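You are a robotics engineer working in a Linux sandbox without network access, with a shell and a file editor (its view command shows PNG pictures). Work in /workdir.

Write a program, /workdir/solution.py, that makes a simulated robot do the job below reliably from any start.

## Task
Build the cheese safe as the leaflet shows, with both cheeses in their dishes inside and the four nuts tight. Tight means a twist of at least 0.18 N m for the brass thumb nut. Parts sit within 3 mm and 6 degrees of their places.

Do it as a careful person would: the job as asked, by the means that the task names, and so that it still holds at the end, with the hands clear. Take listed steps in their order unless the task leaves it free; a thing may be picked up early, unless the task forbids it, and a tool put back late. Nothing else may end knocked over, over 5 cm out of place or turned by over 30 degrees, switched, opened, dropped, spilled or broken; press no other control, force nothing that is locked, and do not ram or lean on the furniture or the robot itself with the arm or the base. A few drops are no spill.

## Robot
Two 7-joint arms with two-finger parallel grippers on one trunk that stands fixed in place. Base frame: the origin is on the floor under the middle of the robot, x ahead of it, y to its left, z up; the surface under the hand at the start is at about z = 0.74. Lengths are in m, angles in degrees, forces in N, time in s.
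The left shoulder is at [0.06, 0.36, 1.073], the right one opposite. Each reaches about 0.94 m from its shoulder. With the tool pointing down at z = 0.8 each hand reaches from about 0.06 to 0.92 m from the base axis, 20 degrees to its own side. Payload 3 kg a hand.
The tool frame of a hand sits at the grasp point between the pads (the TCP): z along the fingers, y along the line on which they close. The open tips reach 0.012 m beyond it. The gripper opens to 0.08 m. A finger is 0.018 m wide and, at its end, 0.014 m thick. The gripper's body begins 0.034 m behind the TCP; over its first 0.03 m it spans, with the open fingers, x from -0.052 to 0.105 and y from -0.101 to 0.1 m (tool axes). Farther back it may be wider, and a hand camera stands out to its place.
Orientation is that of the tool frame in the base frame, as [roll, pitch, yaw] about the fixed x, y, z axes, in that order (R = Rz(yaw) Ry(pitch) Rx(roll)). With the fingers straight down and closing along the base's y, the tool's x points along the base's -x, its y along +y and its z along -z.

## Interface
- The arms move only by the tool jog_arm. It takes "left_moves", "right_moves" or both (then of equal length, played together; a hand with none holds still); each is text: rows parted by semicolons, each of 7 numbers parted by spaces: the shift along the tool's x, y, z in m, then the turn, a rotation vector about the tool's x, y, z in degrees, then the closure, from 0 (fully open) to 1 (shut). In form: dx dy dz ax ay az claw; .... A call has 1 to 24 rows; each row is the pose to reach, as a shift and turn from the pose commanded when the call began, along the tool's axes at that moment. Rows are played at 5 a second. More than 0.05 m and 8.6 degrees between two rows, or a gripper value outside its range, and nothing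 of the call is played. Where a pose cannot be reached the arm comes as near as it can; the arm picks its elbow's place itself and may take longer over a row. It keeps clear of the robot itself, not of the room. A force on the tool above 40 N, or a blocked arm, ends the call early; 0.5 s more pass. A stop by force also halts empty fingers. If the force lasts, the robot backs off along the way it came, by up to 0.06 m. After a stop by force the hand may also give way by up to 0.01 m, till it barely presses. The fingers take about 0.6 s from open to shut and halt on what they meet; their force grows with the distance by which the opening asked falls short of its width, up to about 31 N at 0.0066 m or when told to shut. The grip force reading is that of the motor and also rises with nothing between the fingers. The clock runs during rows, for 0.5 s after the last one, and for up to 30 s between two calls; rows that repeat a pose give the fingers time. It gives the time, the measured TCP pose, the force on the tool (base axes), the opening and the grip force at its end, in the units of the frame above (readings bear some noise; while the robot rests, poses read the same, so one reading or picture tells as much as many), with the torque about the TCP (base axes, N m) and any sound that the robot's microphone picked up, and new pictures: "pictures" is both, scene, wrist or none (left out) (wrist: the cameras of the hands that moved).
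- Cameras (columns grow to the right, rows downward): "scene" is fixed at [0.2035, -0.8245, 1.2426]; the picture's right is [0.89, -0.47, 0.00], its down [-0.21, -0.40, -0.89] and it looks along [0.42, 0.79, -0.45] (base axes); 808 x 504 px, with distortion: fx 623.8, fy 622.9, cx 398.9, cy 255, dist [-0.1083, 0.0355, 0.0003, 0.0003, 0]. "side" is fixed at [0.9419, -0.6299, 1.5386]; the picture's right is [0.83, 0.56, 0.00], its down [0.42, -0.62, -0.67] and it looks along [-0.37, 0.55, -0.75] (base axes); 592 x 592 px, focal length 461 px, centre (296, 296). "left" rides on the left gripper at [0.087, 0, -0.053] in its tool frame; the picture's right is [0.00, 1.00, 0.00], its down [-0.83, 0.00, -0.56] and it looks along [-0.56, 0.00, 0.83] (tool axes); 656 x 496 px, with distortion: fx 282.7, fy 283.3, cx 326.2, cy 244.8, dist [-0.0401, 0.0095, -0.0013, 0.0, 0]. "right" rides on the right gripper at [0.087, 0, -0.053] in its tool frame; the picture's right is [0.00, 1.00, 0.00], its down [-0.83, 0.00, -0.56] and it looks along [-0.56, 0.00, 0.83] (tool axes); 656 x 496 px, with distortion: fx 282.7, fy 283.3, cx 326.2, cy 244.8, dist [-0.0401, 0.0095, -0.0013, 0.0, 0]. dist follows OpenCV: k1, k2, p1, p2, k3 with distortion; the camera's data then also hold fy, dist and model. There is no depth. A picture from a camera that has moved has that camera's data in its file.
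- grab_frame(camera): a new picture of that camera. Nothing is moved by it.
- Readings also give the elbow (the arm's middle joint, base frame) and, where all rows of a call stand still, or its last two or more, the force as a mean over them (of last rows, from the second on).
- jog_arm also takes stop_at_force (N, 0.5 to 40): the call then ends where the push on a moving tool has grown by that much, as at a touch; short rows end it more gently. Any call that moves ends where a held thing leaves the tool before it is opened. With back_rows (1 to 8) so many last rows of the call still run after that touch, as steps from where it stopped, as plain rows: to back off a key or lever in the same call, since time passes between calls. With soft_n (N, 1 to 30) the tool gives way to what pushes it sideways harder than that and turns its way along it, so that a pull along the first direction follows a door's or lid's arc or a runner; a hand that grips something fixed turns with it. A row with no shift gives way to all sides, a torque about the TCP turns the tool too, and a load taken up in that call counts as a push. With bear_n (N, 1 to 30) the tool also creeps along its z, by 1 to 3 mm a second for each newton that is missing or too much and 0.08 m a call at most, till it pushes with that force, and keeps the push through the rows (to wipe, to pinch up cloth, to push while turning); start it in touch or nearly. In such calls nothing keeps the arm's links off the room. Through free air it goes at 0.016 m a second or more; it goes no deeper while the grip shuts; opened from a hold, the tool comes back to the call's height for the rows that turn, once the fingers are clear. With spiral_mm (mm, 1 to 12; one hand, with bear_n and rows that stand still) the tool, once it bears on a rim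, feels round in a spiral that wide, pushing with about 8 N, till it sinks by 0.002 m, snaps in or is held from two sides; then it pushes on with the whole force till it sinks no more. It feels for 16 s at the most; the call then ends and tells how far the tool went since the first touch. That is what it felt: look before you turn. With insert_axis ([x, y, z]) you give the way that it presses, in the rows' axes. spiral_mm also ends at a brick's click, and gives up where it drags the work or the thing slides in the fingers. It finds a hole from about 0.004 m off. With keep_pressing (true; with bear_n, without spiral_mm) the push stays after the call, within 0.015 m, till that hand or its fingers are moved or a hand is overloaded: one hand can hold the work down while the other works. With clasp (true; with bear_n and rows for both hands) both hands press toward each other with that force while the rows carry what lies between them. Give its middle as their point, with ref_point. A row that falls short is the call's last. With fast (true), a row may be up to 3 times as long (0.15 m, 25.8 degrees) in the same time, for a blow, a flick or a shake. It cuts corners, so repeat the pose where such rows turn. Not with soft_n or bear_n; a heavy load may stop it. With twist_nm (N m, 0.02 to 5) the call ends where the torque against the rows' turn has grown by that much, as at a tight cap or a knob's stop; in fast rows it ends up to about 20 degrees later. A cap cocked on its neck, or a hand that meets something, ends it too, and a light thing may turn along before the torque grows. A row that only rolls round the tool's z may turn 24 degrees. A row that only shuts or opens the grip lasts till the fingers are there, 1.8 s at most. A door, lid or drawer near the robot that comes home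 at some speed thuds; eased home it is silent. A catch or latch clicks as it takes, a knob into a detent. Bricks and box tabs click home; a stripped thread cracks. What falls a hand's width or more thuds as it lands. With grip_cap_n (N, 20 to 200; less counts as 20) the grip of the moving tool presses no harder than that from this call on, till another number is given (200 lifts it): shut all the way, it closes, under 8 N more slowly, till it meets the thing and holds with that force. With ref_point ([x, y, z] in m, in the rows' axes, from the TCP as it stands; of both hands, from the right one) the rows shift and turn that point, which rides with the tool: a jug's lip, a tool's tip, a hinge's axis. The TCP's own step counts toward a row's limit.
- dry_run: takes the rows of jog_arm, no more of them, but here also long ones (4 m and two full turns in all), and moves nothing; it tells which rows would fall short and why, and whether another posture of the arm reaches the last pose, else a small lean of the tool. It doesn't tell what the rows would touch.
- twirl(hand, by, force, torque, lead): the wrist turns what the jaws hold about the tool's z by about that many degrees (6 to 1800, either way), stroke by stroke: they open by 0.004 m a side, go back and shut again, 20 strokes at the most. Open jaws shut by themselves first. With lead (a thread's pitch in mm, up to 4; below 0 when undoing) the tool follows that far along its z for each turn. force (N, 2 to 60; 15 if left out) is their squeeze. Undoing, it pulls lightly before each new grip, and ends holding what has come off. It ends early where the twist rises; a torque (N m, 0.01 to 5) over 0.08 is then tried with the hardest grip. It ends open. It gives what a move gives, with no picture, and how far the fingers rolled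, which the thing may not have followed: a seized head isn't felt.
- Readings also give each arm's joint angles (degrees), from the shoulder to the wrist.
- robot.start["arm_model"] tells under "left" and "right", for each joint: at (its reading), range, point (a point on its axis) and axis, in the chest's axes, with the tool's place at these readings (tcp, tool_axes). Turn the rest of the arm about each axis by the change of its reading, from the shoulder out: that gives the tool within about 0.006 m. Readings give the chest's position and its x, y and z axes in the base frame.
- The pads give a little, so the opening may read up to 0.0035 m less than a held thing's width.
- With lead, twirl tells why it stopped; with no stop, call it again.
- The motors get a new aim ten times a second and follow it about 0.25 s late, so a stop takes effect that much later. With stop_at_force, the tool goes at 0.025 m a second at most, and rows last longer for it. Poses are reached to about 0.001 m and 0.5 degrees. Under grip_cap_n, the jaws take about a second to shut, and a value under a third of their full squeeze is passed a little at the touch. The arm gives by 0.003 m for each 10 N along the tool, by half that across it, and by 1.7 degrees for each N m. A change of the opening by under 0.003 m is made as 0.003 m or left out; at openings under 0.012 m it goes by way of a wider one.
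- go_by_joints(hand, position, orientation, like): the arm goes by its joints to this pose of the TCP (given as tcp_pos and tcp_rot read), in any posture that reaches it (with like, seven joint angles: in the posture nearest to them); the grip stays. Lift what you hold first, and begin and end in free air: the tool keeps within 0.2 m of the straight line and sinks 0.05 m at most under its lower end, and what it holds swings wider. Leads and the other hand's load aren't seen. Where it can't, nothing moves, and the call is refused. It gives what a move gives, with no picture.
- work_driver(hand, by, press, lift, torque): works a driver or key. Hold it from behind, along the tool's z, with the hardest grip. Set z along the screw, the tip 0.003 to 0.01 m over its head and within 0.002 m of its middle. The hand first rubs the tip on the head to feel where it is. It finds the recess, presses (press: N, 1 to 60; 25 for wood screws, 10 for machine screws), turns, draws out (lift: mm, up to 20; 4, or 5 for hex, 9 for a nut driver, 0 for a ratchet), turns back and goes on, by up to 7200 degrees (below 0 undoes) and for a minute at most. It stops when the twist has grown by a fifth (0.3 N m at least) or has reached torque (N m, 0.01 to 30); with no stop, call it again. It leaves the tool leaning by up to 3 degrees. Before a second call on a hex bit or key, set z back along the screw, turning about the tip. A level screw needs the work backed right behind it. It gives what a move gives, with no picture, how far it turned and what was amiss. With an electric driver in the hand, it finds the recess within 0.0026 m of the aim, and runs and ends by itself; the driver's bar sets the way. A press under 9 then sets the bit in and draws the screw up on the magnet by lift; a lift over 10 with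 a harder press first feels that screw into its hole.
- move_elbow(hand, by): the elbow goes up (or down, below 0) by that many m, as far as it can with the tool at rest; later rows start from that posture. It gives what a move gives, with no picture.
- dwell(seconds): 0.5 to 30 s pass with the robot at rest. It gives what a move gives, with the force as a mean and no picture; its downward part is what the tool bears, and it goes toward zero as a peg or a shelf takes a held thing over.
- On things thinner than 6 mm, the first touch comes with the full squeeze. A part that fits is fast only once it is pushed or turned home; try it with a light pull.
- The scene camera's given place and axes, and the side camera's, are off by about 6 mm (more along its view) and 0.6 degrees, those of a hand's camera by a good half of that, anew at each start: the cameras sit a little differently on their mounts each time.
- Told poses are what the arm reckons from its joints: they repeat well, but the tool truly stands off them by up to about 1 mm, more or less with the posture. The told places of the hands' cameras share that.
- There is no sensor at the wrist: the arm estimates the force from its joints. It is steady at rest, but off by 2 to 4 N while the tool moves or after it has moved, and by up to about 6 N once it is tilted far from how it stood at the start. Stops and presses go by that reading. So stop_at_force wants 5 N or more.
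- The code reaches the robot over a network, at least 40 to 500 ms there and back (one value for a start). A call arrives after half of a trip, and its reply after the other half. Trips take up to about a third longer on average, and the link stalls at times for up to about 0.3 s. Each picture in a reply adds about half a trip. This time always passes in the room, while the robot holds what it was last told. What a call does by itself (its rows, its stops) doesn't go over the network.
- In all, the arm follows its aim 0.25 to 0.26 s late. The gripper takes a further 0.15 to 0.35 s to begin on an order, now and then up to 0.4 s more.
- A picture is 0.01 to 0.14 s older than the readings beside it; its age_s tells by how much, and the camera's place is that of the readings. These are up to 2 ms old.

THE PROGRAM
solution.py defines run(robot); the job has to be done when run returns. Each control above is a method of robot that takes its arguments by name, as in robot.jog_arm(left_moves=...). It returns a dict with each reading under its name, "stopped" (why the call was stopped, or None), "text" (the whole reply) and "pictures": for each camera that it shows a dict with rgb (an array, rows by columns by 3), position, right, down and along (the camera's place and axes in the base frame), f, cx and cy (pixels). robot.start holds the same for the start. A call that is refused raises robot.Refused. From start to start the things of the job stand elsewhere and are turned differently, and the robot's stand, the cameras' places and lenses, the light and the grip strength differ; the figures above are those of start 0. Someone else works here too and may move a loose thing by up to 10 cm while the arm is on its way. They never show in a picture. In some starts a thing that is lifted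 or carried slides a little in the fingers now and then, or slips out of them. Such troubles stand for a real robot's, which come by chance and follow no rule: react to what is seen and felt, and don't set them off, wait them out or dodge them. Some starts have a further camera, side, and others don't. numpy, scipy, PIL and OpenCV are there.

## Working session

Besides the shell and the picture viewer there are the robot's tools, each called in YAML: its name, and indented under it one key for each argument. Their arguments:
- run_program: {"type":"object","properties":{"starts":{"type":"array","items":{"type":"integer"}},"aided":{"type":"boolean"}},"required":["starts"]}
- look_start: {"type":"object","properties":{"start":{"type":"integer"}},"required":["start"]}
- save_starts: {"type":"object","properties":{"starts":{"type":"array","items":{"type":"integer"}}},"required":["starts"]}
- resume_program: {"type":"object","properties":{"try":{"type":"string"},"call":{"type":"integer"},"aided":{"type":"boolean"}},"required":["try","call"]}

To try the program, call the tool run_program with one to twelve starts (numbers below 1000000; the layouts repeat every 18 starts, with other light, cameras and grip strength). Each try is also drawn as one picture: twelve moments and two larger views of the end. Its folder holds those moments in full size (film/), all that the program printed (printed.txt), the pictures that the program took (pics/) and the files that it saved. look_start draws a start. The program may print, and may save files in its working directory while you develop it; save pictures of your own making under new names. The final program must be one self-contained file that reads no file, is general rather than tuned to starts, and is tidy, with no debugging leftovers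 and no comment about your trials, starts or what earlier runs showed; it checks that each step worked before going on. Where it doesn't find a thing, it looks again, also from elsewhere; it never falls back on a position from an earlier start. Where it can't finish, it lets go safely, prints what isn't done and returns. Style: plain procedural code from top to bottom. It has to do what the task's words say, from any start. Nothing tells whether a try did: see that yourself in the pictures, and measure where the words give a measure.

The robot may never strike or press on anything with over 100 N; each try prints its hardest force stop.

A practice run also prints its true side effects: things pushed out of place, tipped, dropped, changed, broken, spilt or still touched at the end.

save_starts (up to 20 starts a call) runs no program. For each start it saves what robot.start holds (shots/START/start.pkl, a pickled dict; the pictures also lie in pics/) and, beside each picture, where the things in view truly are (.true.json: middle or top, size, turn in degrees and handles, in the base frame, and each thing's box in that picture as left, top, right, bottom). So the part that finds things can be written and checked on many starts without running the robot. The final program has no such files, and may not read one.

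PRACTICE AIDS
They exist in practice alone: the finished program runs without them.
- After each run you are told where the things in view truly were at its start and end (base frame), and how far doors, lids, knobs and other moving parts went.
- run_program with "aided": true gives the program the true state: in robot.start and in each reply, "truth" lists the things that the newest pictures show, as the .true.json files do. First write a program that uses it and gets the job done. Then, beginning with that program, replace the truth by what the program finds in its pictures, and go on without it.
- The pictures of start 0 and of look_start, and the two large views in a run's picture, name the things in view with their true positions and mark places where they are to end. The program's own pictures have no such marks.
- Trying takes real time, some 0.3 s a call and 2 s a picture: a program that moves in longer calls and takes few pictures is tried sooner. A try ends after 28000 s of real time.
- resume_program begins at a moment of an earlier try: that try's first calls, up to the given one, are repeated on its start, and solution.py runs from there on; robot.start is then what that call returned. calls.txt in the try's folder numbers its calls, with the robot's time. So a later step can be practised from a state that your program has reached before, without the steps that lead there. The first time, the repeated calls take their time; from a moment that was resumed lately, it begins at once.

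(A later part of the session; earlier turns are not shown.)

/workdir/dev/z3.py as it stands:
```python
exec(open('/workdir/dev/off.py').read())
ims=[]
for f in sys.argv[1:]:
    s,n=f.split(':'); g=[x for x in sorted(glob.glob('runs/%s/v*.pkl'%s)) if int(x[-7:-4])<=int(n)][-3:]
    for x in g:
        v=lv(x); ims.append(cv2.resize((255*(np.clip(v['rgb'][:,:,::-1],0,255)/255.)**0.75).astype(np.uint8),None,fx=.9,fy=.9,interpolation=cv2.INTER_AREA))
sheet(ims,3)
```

run_program:
  starts: [510,511,512,513,514,515]
  aided: true

```text
start 510: the program ran to its end; ended at 914 s after 444 calls; force stops 0; side effects: none; picture: runs/034_start510/film.png
truly, at the start (base frame, m): cheese safe base middle [0.724, 0.225, 0.813], turned -89.0 degrees; corner post middle [0.619, 0.592, 0.802], turned -95.0 degrees; corner post middle [0.614, 0.534, 0.802], turned -95.0 degrees; corner post middle [0.609, 0.477, 0.802], turned -5.0 degrees; corner post middle [0.604, 0.419, 0.802], turned 85.0 degrees; gauze panel middle [0.709, 0.492, 0.798], turned -101.0 degrees; gauze panel middle [0.756, 0.483, 0.798], turned -101.0 degrees; gauze panel middle [0.803, 0.473, 0.798], turned -101.0 degrees; back board middle [0.85, 0.464, 0.798], turned -101.0 degrees; small cured cheese middle [0.492, -0.275, 0.759], turned 16.0 degrees; small cured cheese middle [0.576, 0.067, 0.759], turned -141.0 degrees; cheese safe roof middle [0.76, -0.203, 0.758], turned -85.0 degrees; brass thumb nut middle [0.655, -0.39, 0.748], turned -24.0 degrees; brass thumb nut middle [0.615, -0.217, 0.748], turned -55.0 degrees; brass thumb nut middle [0.78, 0.088, 0.748], turned 140.0 degrees; brass thumb nut middle [0.752, 0.036, 0.748], turned -96.0 degrees
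truly, at the end (base frame, m): cheese safe base middle [0.525, 0.087, 0.813], turned -89.0 degrees; corner post middle [0.607, 0.17, 0.812], turned -177.0 degrees; corner post middle [0.442, 0.168, 0.812], turned -91.0 degrees; corner post middle [0.444, 0.004, 0.812], turned 0.0 degrees; corner post middle [0.609, 0.006, 0.812], turned 89.0 degrees; gauze panel middle [0.526, 0.005, 0.814], turned 1.0 degrees; gauze panel middle [0.525, 0.169, 0.814], turned 1.0 degrees; gauze panel middle [0.608, 0.088, 0.814], turned -89.0 degrees; back board middle [0.443, 0.087, 0.814], turned -89.0 degrees; small cured cheese middle [0.525, 0.055, 0.783], turned -43.0 degrees; small cured cheese middle [0.525, 0.12, 0.783], turned -141.0 degrees; cheese safe roof middle [0.526, 0.086, 0.88], turned -89.0 degrees; brass thumb nut middle [0.444, 0.004, 0.886], turned 22.0 degrees; brass thumb nut middle [0.606, 0.17, 0.886], turned -22.0 degrees; brass thumb nut middle [0.608, 0.006, 0.886], turned 113.0 degrees; brass thumb nut middle [0.442, 0.168, 0.886], turned -111.0 degrees
The cheese safe is built.

END t=914 calls 444 views 92 cpu 76

start 511: the program ran to its end; ended at 1311 s after 584 calls; force stops 0; side effects: none; picture: runs/034_start511/film.png
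truly, at the start (base frame, m): cheese safe base middle [0.564, 0.104, 0.813], turned 172.0 degrees; corner post middle [0.432, 0.473, 0.802], turned -75.0 degrees; corner post middle [0.447, 0.417, 0.802], turned -75.0 degrees; corner post middle [0.462, 0.361, 0.802], turned 15.0 degrees; corner post middle [0.476, 0.305, 0.802], turned 105.0 degrees; gauze panel middle [0.598, 0.355, 0.798], turned -88.0 degrees; gauze panel middle [0.645, 0.357, 0.798], turned -88.0 degrees; gauze panel middle [0.693, 0.359, 0.798], turned -88.0 degrees; back board middle [0.741, 0.361, 0.798], turned -88.0 degrees; small cured cheese middle [0.624, -0.383, 0.759], turned -29.0 degrees; small cured cheese middle [0.37, -0.183, 0.759], turned -86.0 degrees; cheese safe roof middle [0.67, -0.197, 0.758], turned -81.0 degrees; brass thumb nut middle [0.451, -0.365, 0.748], turned -176.0 degrees; brass thumb nut middle [0.407, -0.265, 0.748], turned -87.0 degrees; brass thumb nut middle [0.475, -0.072, 0.748], turned 129.0 degrees; brass thumb nut middle [0.864, 0.289, 0.748], turned -99.0 degrees
truly, at the end (base frame, m): cheese safe base middle [0.507, 0.104, 0.813], turned 172.0 degrees; corner post middle [0.6, 0.174, 0.812], turned 171.0 degrees; corner post middle [0.437, 0.197, 0.812], turned -99.0 degrees; corner post middle [0.414, 0.034, 0.812], turned -10.0 degrees; corner post middle [0.576, 0.011, 0.812], turned 82.0 degrees; gauze panel middle [0.495, 0.023, 0.814], turned -8.0 degrees; gauze panel middle [0.588, 0.093, 0.814], turned -98.0 degrees; gauze panel middle [0.425, 0.116, 0.814], turned -98.0 degrees; back board middle [0.519, 0.185, 0.814], turned -8.0 degrees; small cured cheese middle [0.539, 0.1, 0.783], turned -8.0 degrees; small cured cheese middle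 [0.474, 0.11, 0.783], turned 21.0 degrees; cheese safe roof middle [0.507, 0.104, 0.88], turned -8.0 degrees; brass thumb nut middle [0.576, 0.011, 0.886], turned -138.0 degrees; brass thumb nut middle [0.414, 0.035, 0.886], turned -30.0 degrees; brass thumb nut middle [0.6, 0.174, 0.886], turned 140.0 degrees; brass thumb nut middle [0.437, 0.197, 0.886], turned -120.0 degrees
The cheese safe is built.

END t=1311 calls 584 views 124 cpu 190

start 512: the program ran to its end; ended at 1968 s after 712 calls; force stops 3, the hardest at 40 N; side effects: none; picture: runs/034_start512/film.png
truly, at the start (base frame, m): cheese safe base middle [0.411, 0.037, 0.813], turned 110.0 degrees; corner post middle [0.442, 0.408, 0.802], turned -90.0 degrees; corner post middle [0.442, 0.35, 0.802], turned -90.0 degrees; corner post middle [0.442, 0.292, 0.802], turned 0.0 degrees; corner post middle [0.441, 0.234, 0.802], turned 90.0 degrees; gauze panel middle [0.633, 0.308, 0.798], turned -118.0 degrees; gauze panel middle [0.676, 0.286, 0.798], turned -118.0 degrees; gauze panel middle [0.719, 0.264, 0.798], turned -118.0 degrees; back board middle [0.761, 0.241, 0.798], turned -118.0 degrees; small cured cheese middle [0.684, 0.071, 0.759], turned -109.0 degrees; small cured cheese middle [0.467, -0.361, 0.759], turned 70.0 degrees; cheese safe roof middle [0.659, -0.283, 0.758], turned -100.0 degrees; brass thumb nut middle [0.64, -0.449, 0.748], turned 22.0 degrees; brass thumb nut middle [0.358, -0.157, 0.748], turned -41.0 degrees; brass thumb nut middle [0.728, -0.126, 0.748], turned -31.0 degrees; brass thumb nut middle [0.635, -0.027, 0.748], turned -93.0 degrees
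truly, at the end (base frame, m): cheese safe base middle [0.411, 0.037, 0.813], turned 110.0 degrees; corner post middle [0.306, 0.086, 0.812], turned -70.0 degrees; corner post middle [0.46, 0.143, 0.812], turned -158.0 degrees; corner post middle [0.363, -0.069, 0.812], turned 21.0 degrees; corner post middle [0.517, -0.011, 0.812], turned 111.0 degrees; gauze panel middle [0.633, 0.308, 0.798], turned -118.0 degrees; gauze panel middle [0.676, 0.286, 0.798], turned -118.0 degrees; gauze panel middle [0.719, 0.264, 0.798], turned -118.0 degrees; back board middle [0.714, 0.04, 0.743], turned -147.0 degrees; small cured cheese middle [0.423, 0.006, 0.783], turned 166.0 degrees; small cured cheese middle [0.4, 0.067, 0.783], turned 137.0 degrees; cheese safe roof middle [0.659, -0.283, 0.758], turned -100.0 degrees; brass thumb nut middle [0.64, -0.449, 0.748], turned 22.0 degrees; brass thumb nut middle [0.358, -0.157, 0.748], turned -41.0 degrees; brass thumb nut middle [0.728, -0.126, 0.748], turned -31.0 degrees; brass thumb nut middle [0.635, -0.027, 0.748], turned -93.0 degrees
Not done: back board, gauze panels, roof, thumb nuts, tightening 4 of the nuts

END t=1968 calls 712 views 160 cpu 327

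start 513: the program ran to its end; ended at 1643 s after 798 calls; force stops 0; side effects: none; picture: runs/034_start513/film.png
truly, at the start (base frame, m): cheese safe base middle [0.637, 0.106, 0.813], turned -75.0 degrees; corner post middle [0.425, 0.414, 0.802], turned -85.0 degrees; corner post middle [0.429, 0.357, 0.802], turned -85.0 degrees; corner post middle [0.434, 0.299, 0.802], turned 5.0 degrees; corner post middle [0.439, 0.241, 0.802], turned 95.0 degrees; gauze panel middle [0.636, 0.346, 0.798], turned -87.0 degrees; gauze panel middle [0.684, 0.348, 0.798], turned -87.0 degrees; gauze panel middle [0.732, 0.351, 0.798], turned -87.0 degrees; back board middle [0.78, 0.353, 0.798], turned -87.0 degrees; small cured cheese middle [0.443, 0.128, 0.759], turned -105.0 degrees; small cured cheese middle [0.689, -0.321, 0.759], turned 135.0 degrees; cheese safe roof middle [0.723, -0.147, 0.758], turned -91.0 degrees; brass thumb nut middle [0.423, -0.282, 0.748], turned -151.0 degrees; brass thumb nut middle [0.415, -0.017, 0.748], turned 33.0 degrees; brass thumb nut middle [0.797, 0.065, 0.748], turned -175.0 degrees; brass thumb nut middle [0.844, 0.358, 0.748], turned -55.0 degrees
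truly, at the end (base frame, m): cheese safe base middle [0.558, 0.068, 0.813], turned -75.0 degrees; corner post middle [0.617, 0.169, 0.812], turned -165.0 degrees; corner post middle [0.458, 0.126, 0.812], turned -77.0 degrees; corner post middle [0.499, -0.032, 0.812], turned 15.0 degrees; corner post middle [0.659, 0.01, 0.812], turned 105.0 degrees; gauze panel middle [0.537, 0.147, 0.814], turned 15.0 degrees; gauze panel middle [0.478, 0.047, 0.814], turned -75.0 degrees; gauze panel middle [0.579, -0.011, 0.814], turned -165.0 degrees; back board middle [0.638, 0.09, 0.814], turned -75.0 degrees; small cured cheese middle [0.55, 0.102, 0.783], turned -61.0 degrees; small cured cheese middle [0.569, 0.038, 0.783], turned 105.0 degrees; cheese safe roof middle [0.558, 0.068, 0.88], turned -75.0 degrees; brass thumb nut middle [0.458, 0.127, 0.886], turned -104.0 degrees; brass thumb nut middle [0.5, -0.032, 0.886], turned 77.0 degrees; brass thumb nut middle [0.658, 0.01, 0.886], turned 156.0 degrees; brass thumb nut middle [0.616, 0.168, 0.886], turned -131.0 degrees
The cheese safe is built.

END t=1643 calls 798 views 168 cpu 154

start 514: the program ran to its end; ended at 1160 s after 520 calls; force stops 0; side effects: none; picture: runs/034_start514/film.png
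truly, at the start (base frame, m): cheese safe base middle [0.683, -0.02, 0.813], turned -94.0 degrees; corner post middle [0.541, 0.367, 0.802], turned -75.0 degrees; corner post middle [0.557, 0.311, 0.802], turned -75.0 degrees; corner post middle [0.572, 0.255, 0.802], turned 15.0 degrees; corner post middle [0.587, 0.199, 0.802], turned 105.0 degrees; gauze panel middle [0.745, 0.29, 0.798], turned -111.0 degrees; gauze panel middle [0.79, 0.272, 0.798], turned -111.0 degrees; gauze panel middle [0.834, 0.255, 0.798], turned -111.0 degrees; back board middle [0.879, 0.237, 0.798], turned -111.0 degrees; small cured cheese middle [0.472, -0.055, 0.759], turned 162.0 degrees; small cured cheese middle [0.551, -0.267, 0.759], turned 9.0 degrees; cheese safe roof middle [0.753, -0.286, 0.758], turned -85.0 degrees; brass thumb nut middle [0.615, -0.478, 0.748], turned 168.0 degrees; brass thumb nut middle [0.801, -0.462, 0.748], turned -121.0 degrees; brass thumb nut middle [0.9, -0.174, 0.748], turned 30.0 degrees; brass thumb nut middle [0.844, -0.127, 0.748], turned -50.0 degrees
truly, at the end (base frame, m): cheese safe base middle [0.566, 0.038, 0.813], turned -94.0 degrees; corner post middle [0.642, -0.049, 0.812], turned 88.0 degrees; corner post middle [0.49, 0.126, 0.812], turned -93.0 degrees; corner post middle [0.479, -0.039, 0.812], turned -4.0 degrees; corner post middle [0.653, 0.114, 0.812], turned 176.0 degrees; gauze panel middle [0.943, 0.203, 0.767], turned -116.0 degrees; gauze panel middle [0.571, 0.12, 0.814], turned -4.0 degrees; gauze panel middle [0.647, 0.032, 0.814], turned -94.0 degrees; back board middle [0.484, 0.042, 0.814], turned -94.0 degrees; small cured cheese middle [0.569, 0.07, 0.783], turned 176.0 degrees; small cured cheese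 middle [0.563, 0.006, 0.783], turned -70.0 degrees; cheese safe roof middle [0.753, -0.286, 0.758], turned -85.0 degrees; brass thumb nut middle [0.615, -0.478, 0.748], turned 168.0 degrees; brass thumb nut middle [0.801, -0.462, 0.748], turned -121.0 degrees; brass thumb nut middle [0.58, -0.41, 0.748], turned -105.0 degrees; brass thumb nut middle [0.844, -0.127, 0.748], turned -50.0 degrees
Not done: gauze panels, roof, thumb nuts, tightening 4 of the nuts

END t=1160 calls 520 views 108 cpu 164

start 515: the program ran to its end; ended at 1360 s after 590 calls; force stops 0; side effects: cs roof was dropped, not set down; cs nut2 was dropped, not set down; cs cheese0 was dropped, not set down; picture: runs/034_start515/film.png
truly, at the start (base frame, m): cheese safe base middle [0.486, 0.017, 0.813], turned -108.0 degrees; corner post middle [0.421, 0.378, 0.802], turned -63.0 degrees; corner post middle [0.447, 0.327, 0.802], turned -63.0 degrees; corner post middle [0.474, 0.275, 0.802], turned 27.0 degrees; corner post middle [0.5, 0.224, 0.802], turned 117.0 degrees; gauze panel middle [0.659, 0.272, 0.798], turned -98.0 degrees; gauze panel middle [0.707, 0.265, 0.798], turned -98.0 degrees; gauze panel middle [0.754, 0.258, 0.798], turned -98.0 degrees; back board middle [0.802, 0.251, 0.798], turned -98.0 degrees; small cured cheese middle [0.8, 0.033, 0.759], turned 5.0 degrees; small cured cheese middle [0.486, -0.249, 0.759], turned 84.0 degrees; cheese safe roof middle [0.672, -0.357, 0.758], turned -88.0 degrees; brass thumb nut middle [0.418, -0.178, 0.748], turned -75.0 degrees; brass thumb nut middle [0.682, -0.146, 0.748], turned 121.0 degrees; brass thumb nut middle [0.688, 0.048, 0.748], turned 117.0 degrees; brass thumb nut middle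 [0.721, -0.086, 0.748], turned 118.0 degrees
truly, at the end (base frame, m): cheese safe base middle [0.486, 0.017, 0.813], turned -108.0 degrees; corner post middle [0.539, -0.087, 0.812], turned 73.0 degrees; corner post middle [0.434, 0.121, 0.812], turned -110.0 degrees; corner post middle [0.383, -0.035, 0.812], turned -18.0 degrees; corner post middle [0.591, 0.069, 0.812], turned 162.0 degrees; gauze panel middle [0.513, 0.094, 0.814], turned -18.0 degrees; gauze panel middle [0.46, -0.061, 0.814], turned 162.0 degrees; gauze panel middle [0.565, -0.009, 0.814], turned -109.0 degrees; back board middle [0.408, 0.043, 0.814], turned -108.0 degrees; small cured cheese middle [0.477, -0.014, 0.783], turned -68.0 degrees; small cured cheese middle [0.497, 0.047, 0.783], turned 95.0 degrees; cheese safe roof middle [0.487, 0.017, 0.88], turned -108.0 degrees; brass thumb nut middle [0.538, -0.087, 0.886], turned -85.0 degrees; brass thumb nut middle [0.59, 0.069, 0.886], turned 140.0 degrees; brass thumb nut middle [0.434, 0.121, 0.886], turned 157.0 degrees; brass thumb nut middle [0.383, -0.035, 0.886], turned 114.0 degrees
The cheese safe is built.

END t=1360 calls 590 views 122 cpu 218
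```

```bash
cd /workdir; for s in 510 511 513 515; do echo "== $s"; grep -v "find_again\|in_hand" runs/034_start$s/events.txt | cut -c1-120; done
```

```text
== 510
[27] ease cheese lean 0 -> 0 cost 1.5
[44] ease nut lean 0 -> 0 cost 5.9
[114] SLIP post 4.1s [array([604.4, 419.2, 976.9])]
[117] grasp failed post
[124]   -> True [604.7 419.2 801.4] lean 0 [([0.605, 0.419, 0.802], 0)]
[200] SLIP board 1.5s [array([849.7, 464.6, 866.7])]
[203] grasp failed board
[210]   -> True [854.  464.  797.6] lean 6 [([0.854, 0.464, 0.798], 6)]
[289] SLIP roof 4.0s [array([ 760.7, -202.7,  816.5])]
[292] grasp failed roof
[299]   -> True [ 758.  -203.3  744.3] lean 0 [([0.758, -0.203, 0.758], 0)]
[326] SLIP nut 6.1s [array([ 606.9, -221.9, 1019.2])]
[336]   -> True [ 621.4 -279.8  747.8] lean 1 [([0.621, -0.279, 0.748], 0)]
[365] SLIP nut 5.7s [array([ 454.5, -107.2, 1020.1])]
[375]   -> True [ 439.4 -148.7  746.7] lean 1 [([0.439, -0.148, 0.748], 0)]
[402] SLIP nut 7.4s [array([525.1, 104.1, 999.8])]
[412]   -> True [525.5 103.7 905.6] lean 0 [([0.525, 0.104, 0.906], 0)]
== 511
[67] SLIP cheese 8.2s [array([ 448.9,  -27.6, 1020. ])]
[83]   -> True [430.9 -60.9 758.7] lean 0 [([0.431, -0.061, 0.759], 0)]
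[93]   -> True [354.4 -56.9 758.5] lean 0 [([0.354, -0.057, 0.759], 0)]
[138] SLIP post 8.1s [array([ 414.5,   35.7, 1005.6])]
[138]   insert post False [  0.3   0.8 148.5] [-0.3  0.6  0.1]
[155]   -> True [508.9 -16.4 752.2] lean 90 [([0.509, -0.017, 0.752], 90)]
[155] ease post lean 90 None
[155] drag post ('left', 'tilt 28', array([-148.9,  -33.6]))
[170]   -> True [374.2 -47.8 751.5] lean 90 [([0.374, -0.048, 0.752], 90)]
[170] ease post lean 90 -> 0 cost 10.0
[194] ease post lean 180 -> 90 cost 8.6
[216]   -> True [ 621.  -470.9  751.7] lean 90 [([0.621, -0.471, 0.752], 90)]
[216] ease post lean 90 -> 0 cost 11.0
[332] SLIP panel 4.7s [array([645.4, 358. , 947.3])]
[335] grasp failed panel
[342]   -> True [649.5 358.8 798.6] lean 6 [([0.649, 0.358, 0.799], 6)]
[390] SLIP roof 4.9s [array([ 669.2, -196.8,  939.2])]
[400]   -> True [ 671.7 -197.1  744.7] lean 0 [([0.672, -0.197, 0.758], 0)]
[428] SLIP nut 8.2s [array([502.5,  92.6, 998. ])]
[438]   -> True [495.5  59.2 879.7] lean 179 [([0.495, 0.059, 0.88], 180)]
[438] ease nut lean 179 -> 108 cost 8.7
[460]   -> True [ 626.5 -152.7  753.2] lean 92 [([0.626, -0.153, 0.752], 90)]
[460] ease nut lean 92 -> 18 cost 10.5
[483]   -> True [ 621.9 -208.1  748. ] lean 1 [([0.622, -0.208, 0.748], 0)]
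[522] SLIP nut 4.0s [array([474.7, -72. , 806.1])]
[525] grasp failed nut
[532]   -> True [477.2 -71.4 747.9] lean 1 [([0.477, -0.071, 0.748], 0)]
[558] SLIP nut 7.9s [array([ 633.4,  207.5, 1020. ])]
[568]   -> True [688.4 229.  747.8] lean 1 [([0.688, 0.229, 0.748], 0)]
== 513
[26] ease cheese lean 0 -> 0 cost 2.2
[54] ease nut lean 0 -> 0 cost 4.7
[100] SLIP cheese 10.0s [array([549.7,  99.4, 850.1])]
[100]   insert cheese False [-0.4 -0.3 62.2] [-1.7  0.2  1.2]
[110]   -> True [551.3 102.2 782.3] lean 1 [([0.551, 0.102, 0.783], 0)]
[122] SLIP post 1.5s [array([439. , 241.2, 877. ])]
[125] grasp failed post
[132]   -> True [439.6 241.8 801.4] lean 0 [([0.439, 0.242, 0.802], 0)]
[175] SLIP post 3.1s [array([429.4, 356.7, 877.7])]
[178] grasp failed post
[185]   -> True [429.7 357.  801.6] lean 0 [([0.429, 0.357, 0.802], 0)]
[193] SLIP post 1.3s [array([429.3, 356.9, 876.9])]
[196] grasp failed post
[203]   -> True [429.4 356.7 801.5] lean 0 [([0.429, 0.357, 0.802], 0)]
[265] SLIP panel 6.5s [array([560.8,  51.5, 996.5])]
[277]   -> True [528.9  19.8 794.1] lean 61 [([0.529, 0.02, 0.795], 120)]
[277] ease panel lean 61 -> 0 cost 14.8
[290] grasp failed panel
[297]   -> True [531.4  16.3 794. ] lean 60 [([0.531, 0.016, 0.794], 121)]
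[297] ease panel lean 60 -> 0 cost 14.7
[307] grasp failed panel
[314]   -> True [537.4  11.3 793.5] lean 60 [([0.537, 0.011, 0.794], 120)]
[314] ease panel lean 60 -> 0 cost 17.1
[325] grasp failed panel
[335]   -> True [543.4   5.3 793.9] lean 61 [([0.543, 0.005, 0.794], 120)]
[335] ease panel lean 61 -> 0 cost 19.4
[342] grasp failed panel
[350]   -> True [544.5   4.8 793.7] lean 60 [([0.544, 0.005, 0.794], 120)]
[350] ease panel lean 60 -> 0 cost 21.0
[358] grasp failed panel
[367]   -> True [545.    4.3 793.4] lean 61 [([0.545, 0.004, 0.794], 119)]
[367] ease panel lean 61 -> 0 cost 28.2
[375] grasp failed panel
[385]   -> True [546.6   2.8 793.8] lean 64 [([0.546, 0.003, 0.794], 116)]
[385] ease panel lean 64 None
[385] drag panel ('right', 'tilt 0', array([ 33.4, -32.8]))
[400]   -> True [547.9   0.4 793. ] lean 70 [([0.548, 0.0, 0.794], 110)]
[400] ease panel lean 70 -> 0 cost 16.4
[409] grasp failed panel
[416]   -> True [548.    0.1 793. ] lean 69 [([0.548, 0.0, 0.793], 111)]
[416] ease panel lean 69 -> 0 cost 17.2
[423] grasp failed panel
[430]   -> True [547.9  -0.5 792.7] lean 68 [([0.548, -0.001, 0.793], 113)]
[430] ease panel lean 68 -> 0 cost 18.1
[439] grasp failed panel
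[446]   -> True [546.9  -1.6 793.3] lean 64 [([0.547, -0.002, 0.793], 116)]
[446] ease panel lean 64 -> 0 cost 19.7
[456] grasp failed panel
[464]   -> True [547.4  -1.5 793.1] lean 65 [([0.547, -0.002, 0.793], 115)]
[464] fit_part panel FAILED
[475]   insert panel False [-0.1  3.5 90.9] [-1.4  1.8  3.3]
[483]   insert panel False [-0.2 -1.3  6.8] [-1.1 -0.8  2.8]
[491]   insert panel False [ 0.1 -0.4  5.4] [-2.6 -0.1  1.4]
[515]   insert panel False [ 0.5 -0.3  4.6] [-0.9  0.6  1.4]
[536] SLIP panel 7.3s [array([ 575.7,   72. , 1019.9])]
[546]   -> True [551.4  92.6 867.7] lean 31 [([0.551, 0.093, 0.868], 31)]
[564] ease panel lean 65 -> 0 cost 18.8
[576]   -> True [560.7 -22.1 783. ] lean 99 [([0.56, -0.022, 0.783], 99)]
[576] ease panel lean 81 -> 0 cost 30.0
[586] grasp failed panel
[593]   -> True [561.6 -24.3 782.2] lean 83 [([0.562, -0.024, 0.782], 97)]
[593] ease panel lean 83 -> 0 cost 19.0
[647] SLIP roof 4.4s [array([ 722.2, -146.5,  938.7])]
[657]   -> True [ 723.2 -143.7  743.3] lean 0 [([0.723, -0.144, 0.758], 0)]
[698] SLIP nut 1.8s [array([ 379.7, -149.4,  791.4])]
[700] SLIP nut 4.3s [array([ 379.7, -149.3,  791.1])]
[702] grasp failed nut
[709]   -> True [ 375.  -148.3  746.8] lean 1 [([0.375, -0.148, 0.748], 0)]
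[718] SLIP nut 1.2s [array([ 374.7, -149.5,  783.3])]
[721] grasp failed nut
[728]   -> True [ 377.4 -148.9  747.2] lean 2 [([0.377, -0.148, 0.748], 0)]
[755] SLIP nut 5.1s [array([ 432.8, -249.7, 1019.7])]
[765]   -> True [ 428.7 -279.9  746.8] lean 1 [([0.429, -0.28, 0.748], 0)]
== 515
[37] SLIP cheese 9.3s [array([ 675.8,   37. , 1020.2])]
[58]   -> True [804.1   9.9 759.7] lean 1 [([0.805, 0.009, 0.759], 180)]
[123] SLIP post 6.1s [array([ 489.5,   37.6, 1007.4])]
[140]   -> True [ 444.5 -101.6  768.3] lean 110 [([0.445, -0.103, 0.769], 110)]
[140] ease post lean 110 -> 90 cost 6.5
[164]   -> True [ 440.4 -470.8  750.1] lean 90 [([0.439, -0.47, 0.752], 90)]
[164] ease post lean 90 -> 0 cost 10.2
[233] SLIP post 4.2s [array([420.1, 378.9, 976.9])]
[236] grasp failed post
[245]   -> True [419.9 378.  801.3] lean 0 [([0.421, 0.378, 0.802], 0)]
[274] SLIP board 7.7s [array([ 578.4,   75.4, 1021.8])]
[300]   -> True [632.5 118.5 792. ] lean 2 [([0.802, 0.251, 0.798], 0)]
[326] SLIP panel 7.0s [array([481.3,   0.1, 995.6])]
[337]   -> True [472.6 -10.  847.8] lean 0 [([0.472, -0.011, 0.848], 0)]
[370] SLIP panel 8.0s [array([504.6,  13.6, 995.8])]
[382]   -> True [499.8  16.2 855.6] lean 49 [([0.5, 0.015, 0.856], 49)]
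[417] SLIP panel 8.8s [array([507.8,  97. , 965.1])]
[417]   insert panel False [ -3.7   1.4 111.3] [0.7 1.9 1.3]
[427]   -> True [508.2  72.9 865.7] lean 34 [([0.509, 0.072, 0.866], 34)]
[459] SLIP roof 6.5s [array([ 543. ,  -94.9, 1019.2])]
[472]   -> True [ 555.3 -182.   805.5] lean 38 [([0.554, -0.19, 0.817], 38)]
[502]   -> True [358.4 -98.6 747.4] lean 2 [([0.358, -0.1, 0.748], 0)]
[533] SLIP nut 5.4s [array([ 660.3,   48.9, 1020.3])]
[543]   -> True [685.6  51.5 747.3] lean 2 [([0.686, 0.051, 0.748], 0)]
```

```bash
cd /workdir; for s in 512 514; do echo "== $s"; grep -v "find_again\|in_hand" runs/034_start$s/events.txt | cut -c1-140; done
```

```text
== 512
[56] SLIP cheese 9.1s [array([ 445.1, -197.6, 1019.4])]
[86]   -> False [ 445.1 -197.6 1014.4] lean 0 [([0.455, -0.265, 0.759], 0)]
[86] fit_part cheese FAILED
[98]   -> True [ 455.2 -264.1  759.9] lean 1 [([0.455, -0.265, 0.759], 0)]
[123] SLIP post 4.6s [array([441.2, 233.2, 976.6])]
[126] grasp failed post
[133]   -> True [441.6 235.  801.8] lean 0 [([0.442, 0.235, 0.802], 0)]
[185] not sits post
[189] not sits post
[209] SLIP post 7.2s [array([ 408.1,  101.3, 1018.3])]
[219]   -> True [432.2 131.6 779.1] lean 91 [([0.432, 0.132, 0.78], 90)]
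[219] ease post lean 91 -> 90 cost 7.4
[244]   -> True [ 440.1 -249.9  751.8] lean 90 [([0.44, -0.25, 0.752], 90)]
[244] ease post lean 90 -> 0 cost 8.6
[263] ease post lean 180 -> 90 cost 9.6
[285]   -> True [ 439.6 -330.1  751.3] lean 90 [([0.439, -0.33, 0.752], 90)]
[285] ease post lean 90 -> 0 cost 10.7
[304] ease post lean 180 -> 90 cost 12.6
[328]   -> True [ 440.5 -469.7  751.5] lean 90 [([0.44, -0.47, 0.752], 90)]
[328] ease post lean 90 -> 0 cost 15.0
[380] SLIP board 6.5s [array([ 657.4,  175.3, 1020.1])]
[392]   -> True [780.  199.6 760.8] lean 66 [([0.781, 0.2, 0.761], 114)]
[392] ease board lean 66 None
[392] drag board ('left', 'tilt 0', array([ -60. , -129.6]))
[403]   -> True [781.  200.2 761.2] lean 67 [([0.781, 0.2, 0.761], 114)]
[403] ease board lean 67 None
[403] drag board ('left', 'tilt 0', array([ -61. , -130.2]))
[417]   -> True [743.8 116.4 758.7] lean 70 [([0.744, 0.116, 0.759], 110)]
[417] ease board lean 70 None
[417] drag board ('left', 'tilt 0', array([-23.8, -46.4]))
[430]   -> True [740.8 104.8 749.7] lean 99 [([0.741, 0.105, 0.75], 98)]
[430] ease board lean 99 None
[430] drag board ('left', 'tilt 0', array([-40.8, -34.8]))
[444]   -> True [704.   72.7 748.7] lean 91 [([0.704, 0.073, 0.749], 91)]
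[444] ease board lean 91 None
[444] drag board ('left', 'tilt 0', array([ 16. , -22.7]))
[458]   -> True [704.4  72.  742.9] lean 90 [([0.704, 0.072, 0.743], 90)]
[458] ease board lean 90 None
[458] drag board ('left', 'tilt 0', array([-64.4,  18. ]))
[472]   -> True [642.5  89.1 742.9] lean 90 [([0.642, 0.089, 0.743], 90)]
[472] ease board lean 90 None
[472] drag board ('left', 'tilt 0', array([ 37.5, -19.1]))
[477] jog_arm STOPPED stopped in row 4 (left hand): the force on the tool passed its limit at 40 N (the readings are from after the stop); t
[486]   -> True [646.   86.4 743.2] lean 90 [([0.646, 0.087, 0.743], 90)]
[486] ease board lean 90 None
[486] drag board ('left', 'tilt 0', array([ 34. , -16.4]))
[500]   -> True [657.5  81.9 742.6] lean 90 [([0.657, 0.082, 0.743], 90)]
[500] ease board lean 90 None
[500] drag board ('left', 'tilt 0', array([ 22.5, -11.9]))
[505] jog_arm STOPPED stopped in row 2 (left hand): the force on the tool passed its limit at 40 N (the readings are from after the stop); t
[514]   -> True [658.9  81.7 742.7] lean 90 [([0.659, 0.082, 0.743], 90)]
[514] ease board lean 90 None
[514] drag board ('left', 'tilt 0', array([ 41.1, -11.7]))
[528]   -> True [692.7  71.5 743.2] lean 90 [([0.692, 0.072, 0.743], 90)]
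[528] ease board lean 90 None
[528] drag board ('left', 'tilt 0', array([ 27.3, -21.5]))
[542]   -> True [707.5  61.1 742.6] lean 89 [([0.707, 0.061, 0.743], 90)]
[542] fit_part board FAILED
[542] ease board lean 89 None
[542] drag board ('left', 'tilt 0', array([-27.5,   8.9]))
[556]   -> True [680.4  68.7 743. ] lean 90 [([0.68, 0.069, 0.743], 90)]
[556] ease board lean 90 None
[556] drag board ('left', 'tilt 0', array([ 19.6, -18.7]))
[570]   -> True [687.   62.1 743.1] lean 89 [([0.687, 0.062, 0.743], 90)]
[570] ease board lean 89 None
[570] drag board ('left', 'tilt 0', array([ 33. , -12.1]))
[584]   -> True [709.4  53.2 742.6] lean 90 [([0.709, 0.054, 0.743], 90)]
[584] ease board lean 90 None
[584] drag board ('left', 'tilt 0', array([-29.4,  16.8]))
[598]   -> True [680.   69.5 743.3] lean 89 [([0.68, 0.07, 0.743], 90)]
[598] ease board lean 89 None
[598] drag board ('left', 'tilt 0', array([ 20. , -19.5]))
[612]   -> True [693.8  54.3 742.7] lean 90 [([0.694, 0.054, 0.743], 90)]
[612] ease board lean 90 None
[612] drag board ('left', 'tilt 0', array([26.2, -4.3]))
[617] jog_arm STOPPED stopped in row 3 (left hand): the force on the tool passed its limit at 40 N (the readings are from after the stop); t
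[626]   -> True [695.9  54.3 742.8] lean 90 [([0.696, 0.055, 0.743], 90)]
[626] ease board lean 90 None
[626] drag board ('left', 'tilt 0', array([24.1, 15.7]))
[640]   -> True [715.2  66.  742.8] lean 90 [([0.715, 0.066, 0.743], 90)]
[640] ease board lean 90 None
[640] drag board ('left', 'tilt 0', array([-35.2,   4. ]))
[654]   -> True [684.2  69.8 742.8] lean 90 [([0.684, 0.07, 0.743], 90)]
[654] ease board lean 90 None
[654] drag board ('left', 'tilt 0', array([ 15.8, -19.8]))
[668]   -> True [696.5  53.5 742.9] lean 90 [([0.697, 0.054, 0.743], 90)]
[668] ease board lean 90 None
[668] drag board ('left', 'tilt 0', array([23.5, 16.5]))
[682]   -> True [718.4  67.7 742.5] lean 90 [([0.718, 0.068, 0.743], 90)]
[682] ease board lean 90 None
[682] drag board ('left', 'tilt 0', array([-18.4, -17.7]))
[696]   -> True [703.   54.2 743. ] lean 90 [([0.703, 0.054, 0.743], 90)]
[696] ease board lean 90 None
[696] drag board ('left', 'tilt 0', array([ 17. , -24.2]))
[710]   -> True [714.7  40.3 742.8] lean 89 [([0.714, 0.04, 0.743], 90)]
[710] fit_part board FAILED
== 514
[26] ease cheese lean 0 -> 0 cost 1.8
[53] ease nut lean 0 -> 0 cost 8.2
[80] SLIP cheese 6.1s [array([ 550.5, -266.5,  979.4])]
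[92]   -> True [ 553.3 -267.2  758.3] lean 1 [([0.553, -0.267, 0.759], 0)]
[116] SLIP cheese 6.8s [array([ 523.7,  -62.4, 1020.5])]
[128]   -> True [ 506.7 -107.6  758.3] lean 1 [([0.507, -0.107, 0.759], 0)]
[154] SLIP post 6.6s [array([ 548.7,   36.8, 1007.9])]
[164]   -> True [451.5  90.  770.5] lean 69 [([0.451, 0.09, 0.771], 111)]
[164] ease post lean 69 -> 90 cost 6.4
[188]   -> True [ 500.6 -250.2  751.3] lean 90 [([0.5, -0.25, 0.752], 90)]
[188] ease post lean 90 -> 0 cost 8.7
[208] ease post lean 180 -> 90 cost 9.6
[232]   -> True [ 400.4 -189.3  751.1] lean 90 [([0.4, -0.19, 0.752], 90)]
[232] ease post lean 90 -> 0 cost 11.8
[285] SLIP post 4.3s [array([572.5, 257.5, 977.6])]
[288] grasp failed post
[295]   -> True [571.6 255.4 801.2] lean 0 [([0.572, 0.255, 0.802], 0)]
[326] SLIP post 7.8s [array([ 488.8,  125. , 1007.3])]
[326]   insert post False [  0.1  -0.7 149.4] [ 0.1  0.7 -1.4]
[336]   -> True [548.5  69.4 851.5] lean 0 [([0.549, 0.069, 0.852], 0)]
[362] SLIP post 4.1s [array([540.5, 367.8, 977.6])]
[365] grasp failed post
[372]   -> True [541.4 367.6 801. ] lean 0 [([0.541, 0.367, 0.802], 0)]
[436]   -> True [800.2 269.  798.2] lean 4 [([0.8, 0.269, 0.799], 4)]
[444] SLIP panel 3.7s [array([802.2, 267.5, 947. ])]
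[447] grasp failed panel
[454]   -> True [797.1 268.5 798.5] lean 0 [([0.797, 0.268, 0.798], 0)]
[480] SLIP panel 6.4s [array([ 666.4,  163.4, 1020.1])]
[492]   -> True [661.6 176.5 758.6] lean 104 [([0.662, 0.176, 0.758], 76)]
[492] ease panel lean 104 -> 0 cost 21.6
[508] SLIP panel 26.2s [array([888.8, 310.5, 823. ])]
[518]   -> True [943.2 203.6 767.6] lean 67 [([0.943, 0.203, 0.767], 114)]
[518] ease panel lean 67 None
[518] drag panel None
[518] fit_part panel FAILED
[518] ease panel lean 67 None
[518] drag panel None
[518] fit_part panel FAILED
```

```bash
cd /workdir; export OMP_NUM_THREADS=1; grep "^47[3-9] \|^50[1-7] " runs/034_start512/track.txt | cut -c1-180; python3 dev/z3.py 034_start512:392 034_start514:518 034_start513:277; grep "^2[78][0-9] \|^29[0-1] \|^30[0-8] " runs/034_start513/track.txt | cut -c1-130; grep "plan panel" runs/034_start513/log.txt | cut -c1-150 | head -16
```

```text
473 move l t=1329.5 p [642.9  88.7 893.2] rot [-180.     0.4  120.1] w 0.0 F [ 1.1 -0.1  1.1] elbow [ 275  293 1310] q [ 13  29  13 106  -9  45 -29]
474 move l t=1331.0 p [642.4  88.7 808.3] rot [-180.     0.4  120.1] w 0.0 F [ 0.9 -1.1  0. ] elbow [ 308  282 1271] q [ 14  38  12 106 -11  37 -28]
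475 lower l t=1335.1 p [643.7  89.3 758.5] rot [179.9  -0.3 120.1] w 0.0 F [ 1.8 -0.4  1.3] elbow [ 326  273 1241] q [ 15  44  10 103 -13  34 -27]
476 move l t=1336.4 p [643.   89.4 758.6] rot [179.9  -0.2 120.1] w 0.0 F [ 2.8 -1.2  3.3] elbow [ 326  273 1242] q [ 15  44  10 103 -13  34 -27]
477 move l t=1338.0 p [649.1  85.7 758.5] rot [-180.    -0.4  120.1] w 10.1 F [-0.5 -0.1  3.6] elbow [ 328  271 1237] q [ 15  45  10 101 -13  35 -27]
478 set_fingers l t=1339.5 p [649.3  85.7 758.5] rot [180.   -0.3 120.1] w 0.0 F [ 0.8 -0.7  1.1] elbow [ 328  271 1237] q [ 15  45  10 101 -13  35 -27]
479 move l t=1340.8 p [649.6  85.6 788.9] rot [-180.    -0.3  120. ] w 0.0 F [ 0.7 -0.3  0.7] elbow [ 318  276 1255] q [ 15  42  11 102 -12  37 -27]
501 move l t=1417.7 p [656.5  82.8 893. ] rot [-180.    -0.1  119.8] w 0.0 F [0.3 0.4 0.8] elbow [ 286  293 1299] q [ 11  32  16 102 -11  48 -28]
502 move l t=1419.2 p [656.9  83.4 808.1] rot [-180.    -0.1  119.8] w 0.0 F [0.1 0.4 1.3] elbow [ 317  283 1260] q [ 13  41  13 101 -14  40 -27]
503 lower l t=1423.3 p [657.7  81.4 758.7] rot [-180.    -0.1  119.8] w 0.0 F [0.4 0.6 1.3] elbow [ 334  276 1230] q [ 14  47  12  99 -15  36 -26]
504 move l t=1424.6 p [657.8  81.4 758.6] rot [-180.     0.   119.8] w 0.0 F [0.  0.7 3.7] elbow [ 334  276 1230] q [ 14  47  12  99 -15  36 -26]
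505 move l t=1426.0 p [659.8  80.5 758.5] rot [-180.    -0.1  119.8] w 0.0 F [-0.8  1.9  3.9] elbow [ 334  275 1229] q [ 14  47  12  98 -15  36 -26]
506 set_fingers l t=1427.5 p [660.   80.5 758.5] rot [-180.    -0.1  119.8] w 0.0 F [0.2 0.9 1.5] elbow [ 334  275 1229] q [ 14  47  12  98 -15  36 -26]
507 move l t=1429.0 p [659.9  81.1 788.3] rot [-180.    -0.1  119.8] w 0.0 F [ 0.6 -1.3  0.6] elbow [ 325  280 1247] q [ 13  44  13 100 -14  39 -27]
271 move l t=526.6 p [ 537.1   32.5 1030. ] rot [ 179.9    0.1 -142. ] w 79.5 F [-1.5  1.5  2.3] elbow [ 170  301 1375] q [ 15   8
272 move l t=527.8 p [ 537.4   33.2 1020. ] rot [ 179.9    0.1 -141.5] w 79.5 F [-1.9 -1.8  1.1] elbow [ 173  300 1374] q [ 15   9
274 move l t=532.4 p [ 572.5   41.2 1026.6] rot [-179.9    0.3   67.7] w 79.5 F [-1.5 -0.3  0.1] elbow [ 204  315 1363] q [ -1  14
275 move l t=535.3 p [ 590.3   45.2 1030.3] rot [179.7   0.  -11.4] w 79.5 F [-1.8  0.3  0.6] elbow [ 223  329 1354] q [  -9   18 
276 move l t=536.5 p [ 590.    45.  1020.1] rot [179.7   0.  -11.9] w 79.5 F [ 0.8 -0.3  0.6] elbow [ 227  329 1352] q [  -9   19 
278 move l t=551.5 p [ 589.9   45.5 1070.2] rot [179.7  -0.1 -11.9] w 79.5 F [-0.9 -0.2 -0.6] elbow [ 211  327 1361] q [ -10   16 
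279 go_over l t=553.4 p [ 589.9   45.6 1070.4] rot [179.8   0.  -11.8] w 79.5 F [-1.3  0.5 -0.2] elbow [ 187  289 1365] q [  27   
280 move l t=558.0 p [ 455.9  358.3 1100.6] rot [179.8   0.3 140.2] w 79.5 F [-0.3 -1.2  0.3] elbow [ -17  366 1390] q [  2 -28  -
281 move l t=559.9 p [ 420.4  440.5 1108.9] rot [-179.9    0.  -179.9] w 79.5 F [-2.3  0.8  0.5] elbow [ -45  346 1382] q [-10 -34
282 move r t=566.0 p [561.9  -4.7 867.3] rot [-178.4  -15.7 -135.9] w 21.8 F [-0.2  1.  -1.1] elbow [ 275 -238 1287] q [ 26  35  1
284 move r t=568.5 p [581.  -23.2 843.3] rot [-177.9  -15.5 -136. ] w 21.8 F [ 1.2  1.5 -1.3] elbow [ 287 -239 1274] q [ 25  38  1
285 lower r t=571.3 p [580.1 -21.7 815.8] rot [-178.   -15.3 -136. ] w 21.8 F [0.6 2.8 3.2] elbow [ 296 -234 1261] q [ 25  40  11 
286 move r t=572.2 p [580.3 -21.7 815.2] rot [-178.   -15.3 -136.1] w 21.5 F [1.6 2.1 3.7] elbow [ 296 -234 1260] q [ 25  41  11  
287 set_fingers r t=573.8 p [579.2 -22.6 812.4] rot [-177.9  -15.7 -136.1] w 0.0 F [ 1.2  1.9 -0.9] elbow [ 297 -233 1259] q [ 25 
288 still_holding r t=574.9 p [579.2 -22.6 812.5] rot [-177.9  -15.7 -136.1] w 0.0 F [ 1.5  1.8 -1. ] elbow [ 296 -233 1259] q [ 2
289 set_fingers r t=576.4 p [579.3 -22.6 812.7] rot [-177.9  -15.7 -136.1] w 21.8 F [ 1.8  1.7 -0.4] elbow [ 296 -233 1259] q [ 25
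290 move r t=577.4 p [582.4 -19.7 841.7] rot [-177.9  -15.7 -136.1] w 21.8 F [-0.1  0.  -0.6] elbow [ 289 -236 1270] q [ 25  38  1
291 move r t=580.3 p [ 524.6   -9.8 1020.5] rot [179.9   0.  -95.9] w 79.9 F [ 0.6  0.8 -0.6] elbow [ 172 -294 1373] q [ 18   9  2
301 move r t=602.8 p [583.4 -26.8 840.5] rot [ 179.7  -14.9 -135.3] w 21.5 F [ 1.6  1.2 -2.3] elbow [ 292 -245 1272] q [ 22  38  1
302 lower r t=605.7 p [583.6 -27.6 812. ] rot [ 179.7  -14.9 -135.4] w 21.5 F [ 1.5 -0.1  0.8] elbow [ 301 -241 1259] q [ 23  41  
303 move r t=606.6 p [584.  -27.3 810.8] rot [ 179.6  -14.9 -135.3] w 21.5 F [1.2 0.1 2.3] elbow [ 301 -241 1258] q [ 23  41  12  
304 set_fingers r t=608.0 p [583.6 -27.5 809.6] rot [ 179.6  -14.9 -134.8] w 0.0 F [ 0.6  0.  -1.5] elbow [ 301 -241 1258] q [ 23 
305 still_holding r t=609.1 p [583.6 -27.5 809.6] rot [ 179.6  -14.9 -134.8] w 0.0 F [ 0.6  0.2 -1.3] elbow [ 301 -241 1258] q [ 2
306 set_fingers r t=610.7 p [583.6 -27.5 809.7] rot [ 179.6  -14.9 -134.8] w 21.8 F [ 0.9 -0.1 -1. ] elbow [ 301 -241 1258] q [ 23
307 move r t=611.6 p [585.9 -25.  839.1] rot [ 179.6  -14.9 -134.8] w 21.8 F [ 0.2  1.1 -1.9] elbow [ 293 -244 1270] q [ 22  39  1
308 move r t=614.8 p [ 528.5  -12.8 1020.3] rot [-179.9    0.2  -96.6] w 79.9 F [ 0.5  0.9 -0.5] elbow [ 174 -296 1372] q [ 16   9
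[256]   plan panel left 180 0 (0, 0) 1.4 tool tilt 0 -> 0 target [478.4  47.8 860.3] lean 0
[277]   plan panel right 0 45 ('bar', 1, 45) 14.8 tool tilt 16 -> 45 target [ 560. -350.  833.] lean 0
[297]   plan panel right 0 45 ('bar', 1, 45) 14.7 tool tilt 15 -> 45 target [ 560. -350.  833.] lean 0
[314]   plan panel left 0 45 ('bar', 1, 45) 17.1 tool tilt 12 -> 45 target [320.  50. 833.] lean 0
[335]   plan panel left 0 45 ('bar', 1, 45) 19.4 tool tilt 10 -> 45 target [320.  30. 833.] lean 0
[350]   plan panel right 0 45 ('bar', 1, 45) 21.0 tool tilt 9 -> 45 target [ 520. -190.  833.] lean 0
[367]   plan panel left 0 45 ('bar', 1, 45) 28.2 tool tilt 7 -> 45 target [320.  30. 833.] lean 0
[400]   plan panel right 0 45 ('bar', -1, 45) 16.4 tool tilt 29 -> 45 target [ 540. -290.  833.] lean 0
[416]   plan panel right 0 45 ('bar', -1, 45) 17.2 tool tilt 27 -> 45 target [ 540. -290.  833.] lean 0
[430]   plan panel left 180 -60 ('bar', 1, -60) 18.1 tool tilt 14 -> 60 target [320.  30. 833.] lean 0
[446]   plan panel left 0 45 ('bar', -1, 45) 19.7 tool tilt 20 -> 45 target [320.  90. 833.] lean 0
[464]   plan panel left 180 0 (0, 0) 1.4 tool tilt 0 -> 0 target [478.2  47.9 860.3] lean 0
[502]   plan panel left 180 0 (0, 0) 1.4 tool tilt 0 -> 0 target [478.6  47.2 860.5] lean 0
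[527]   plan panel left 180 0 (0, 0) 0.6 tool tilt 0 -> 0 target [536.9 147.5 860.2] lean 0
[546]   plan panel left 180 0 (0, 0) 2.9 tool tilt 31 -> 0 target [537.4 147.9 860.5] lean 0
[564]   plan panel left 0 45 ('bar', -1, 45) 18.8 tool tilt 21 -> 45 target [636.1 345.8 845. ] lean 0
```

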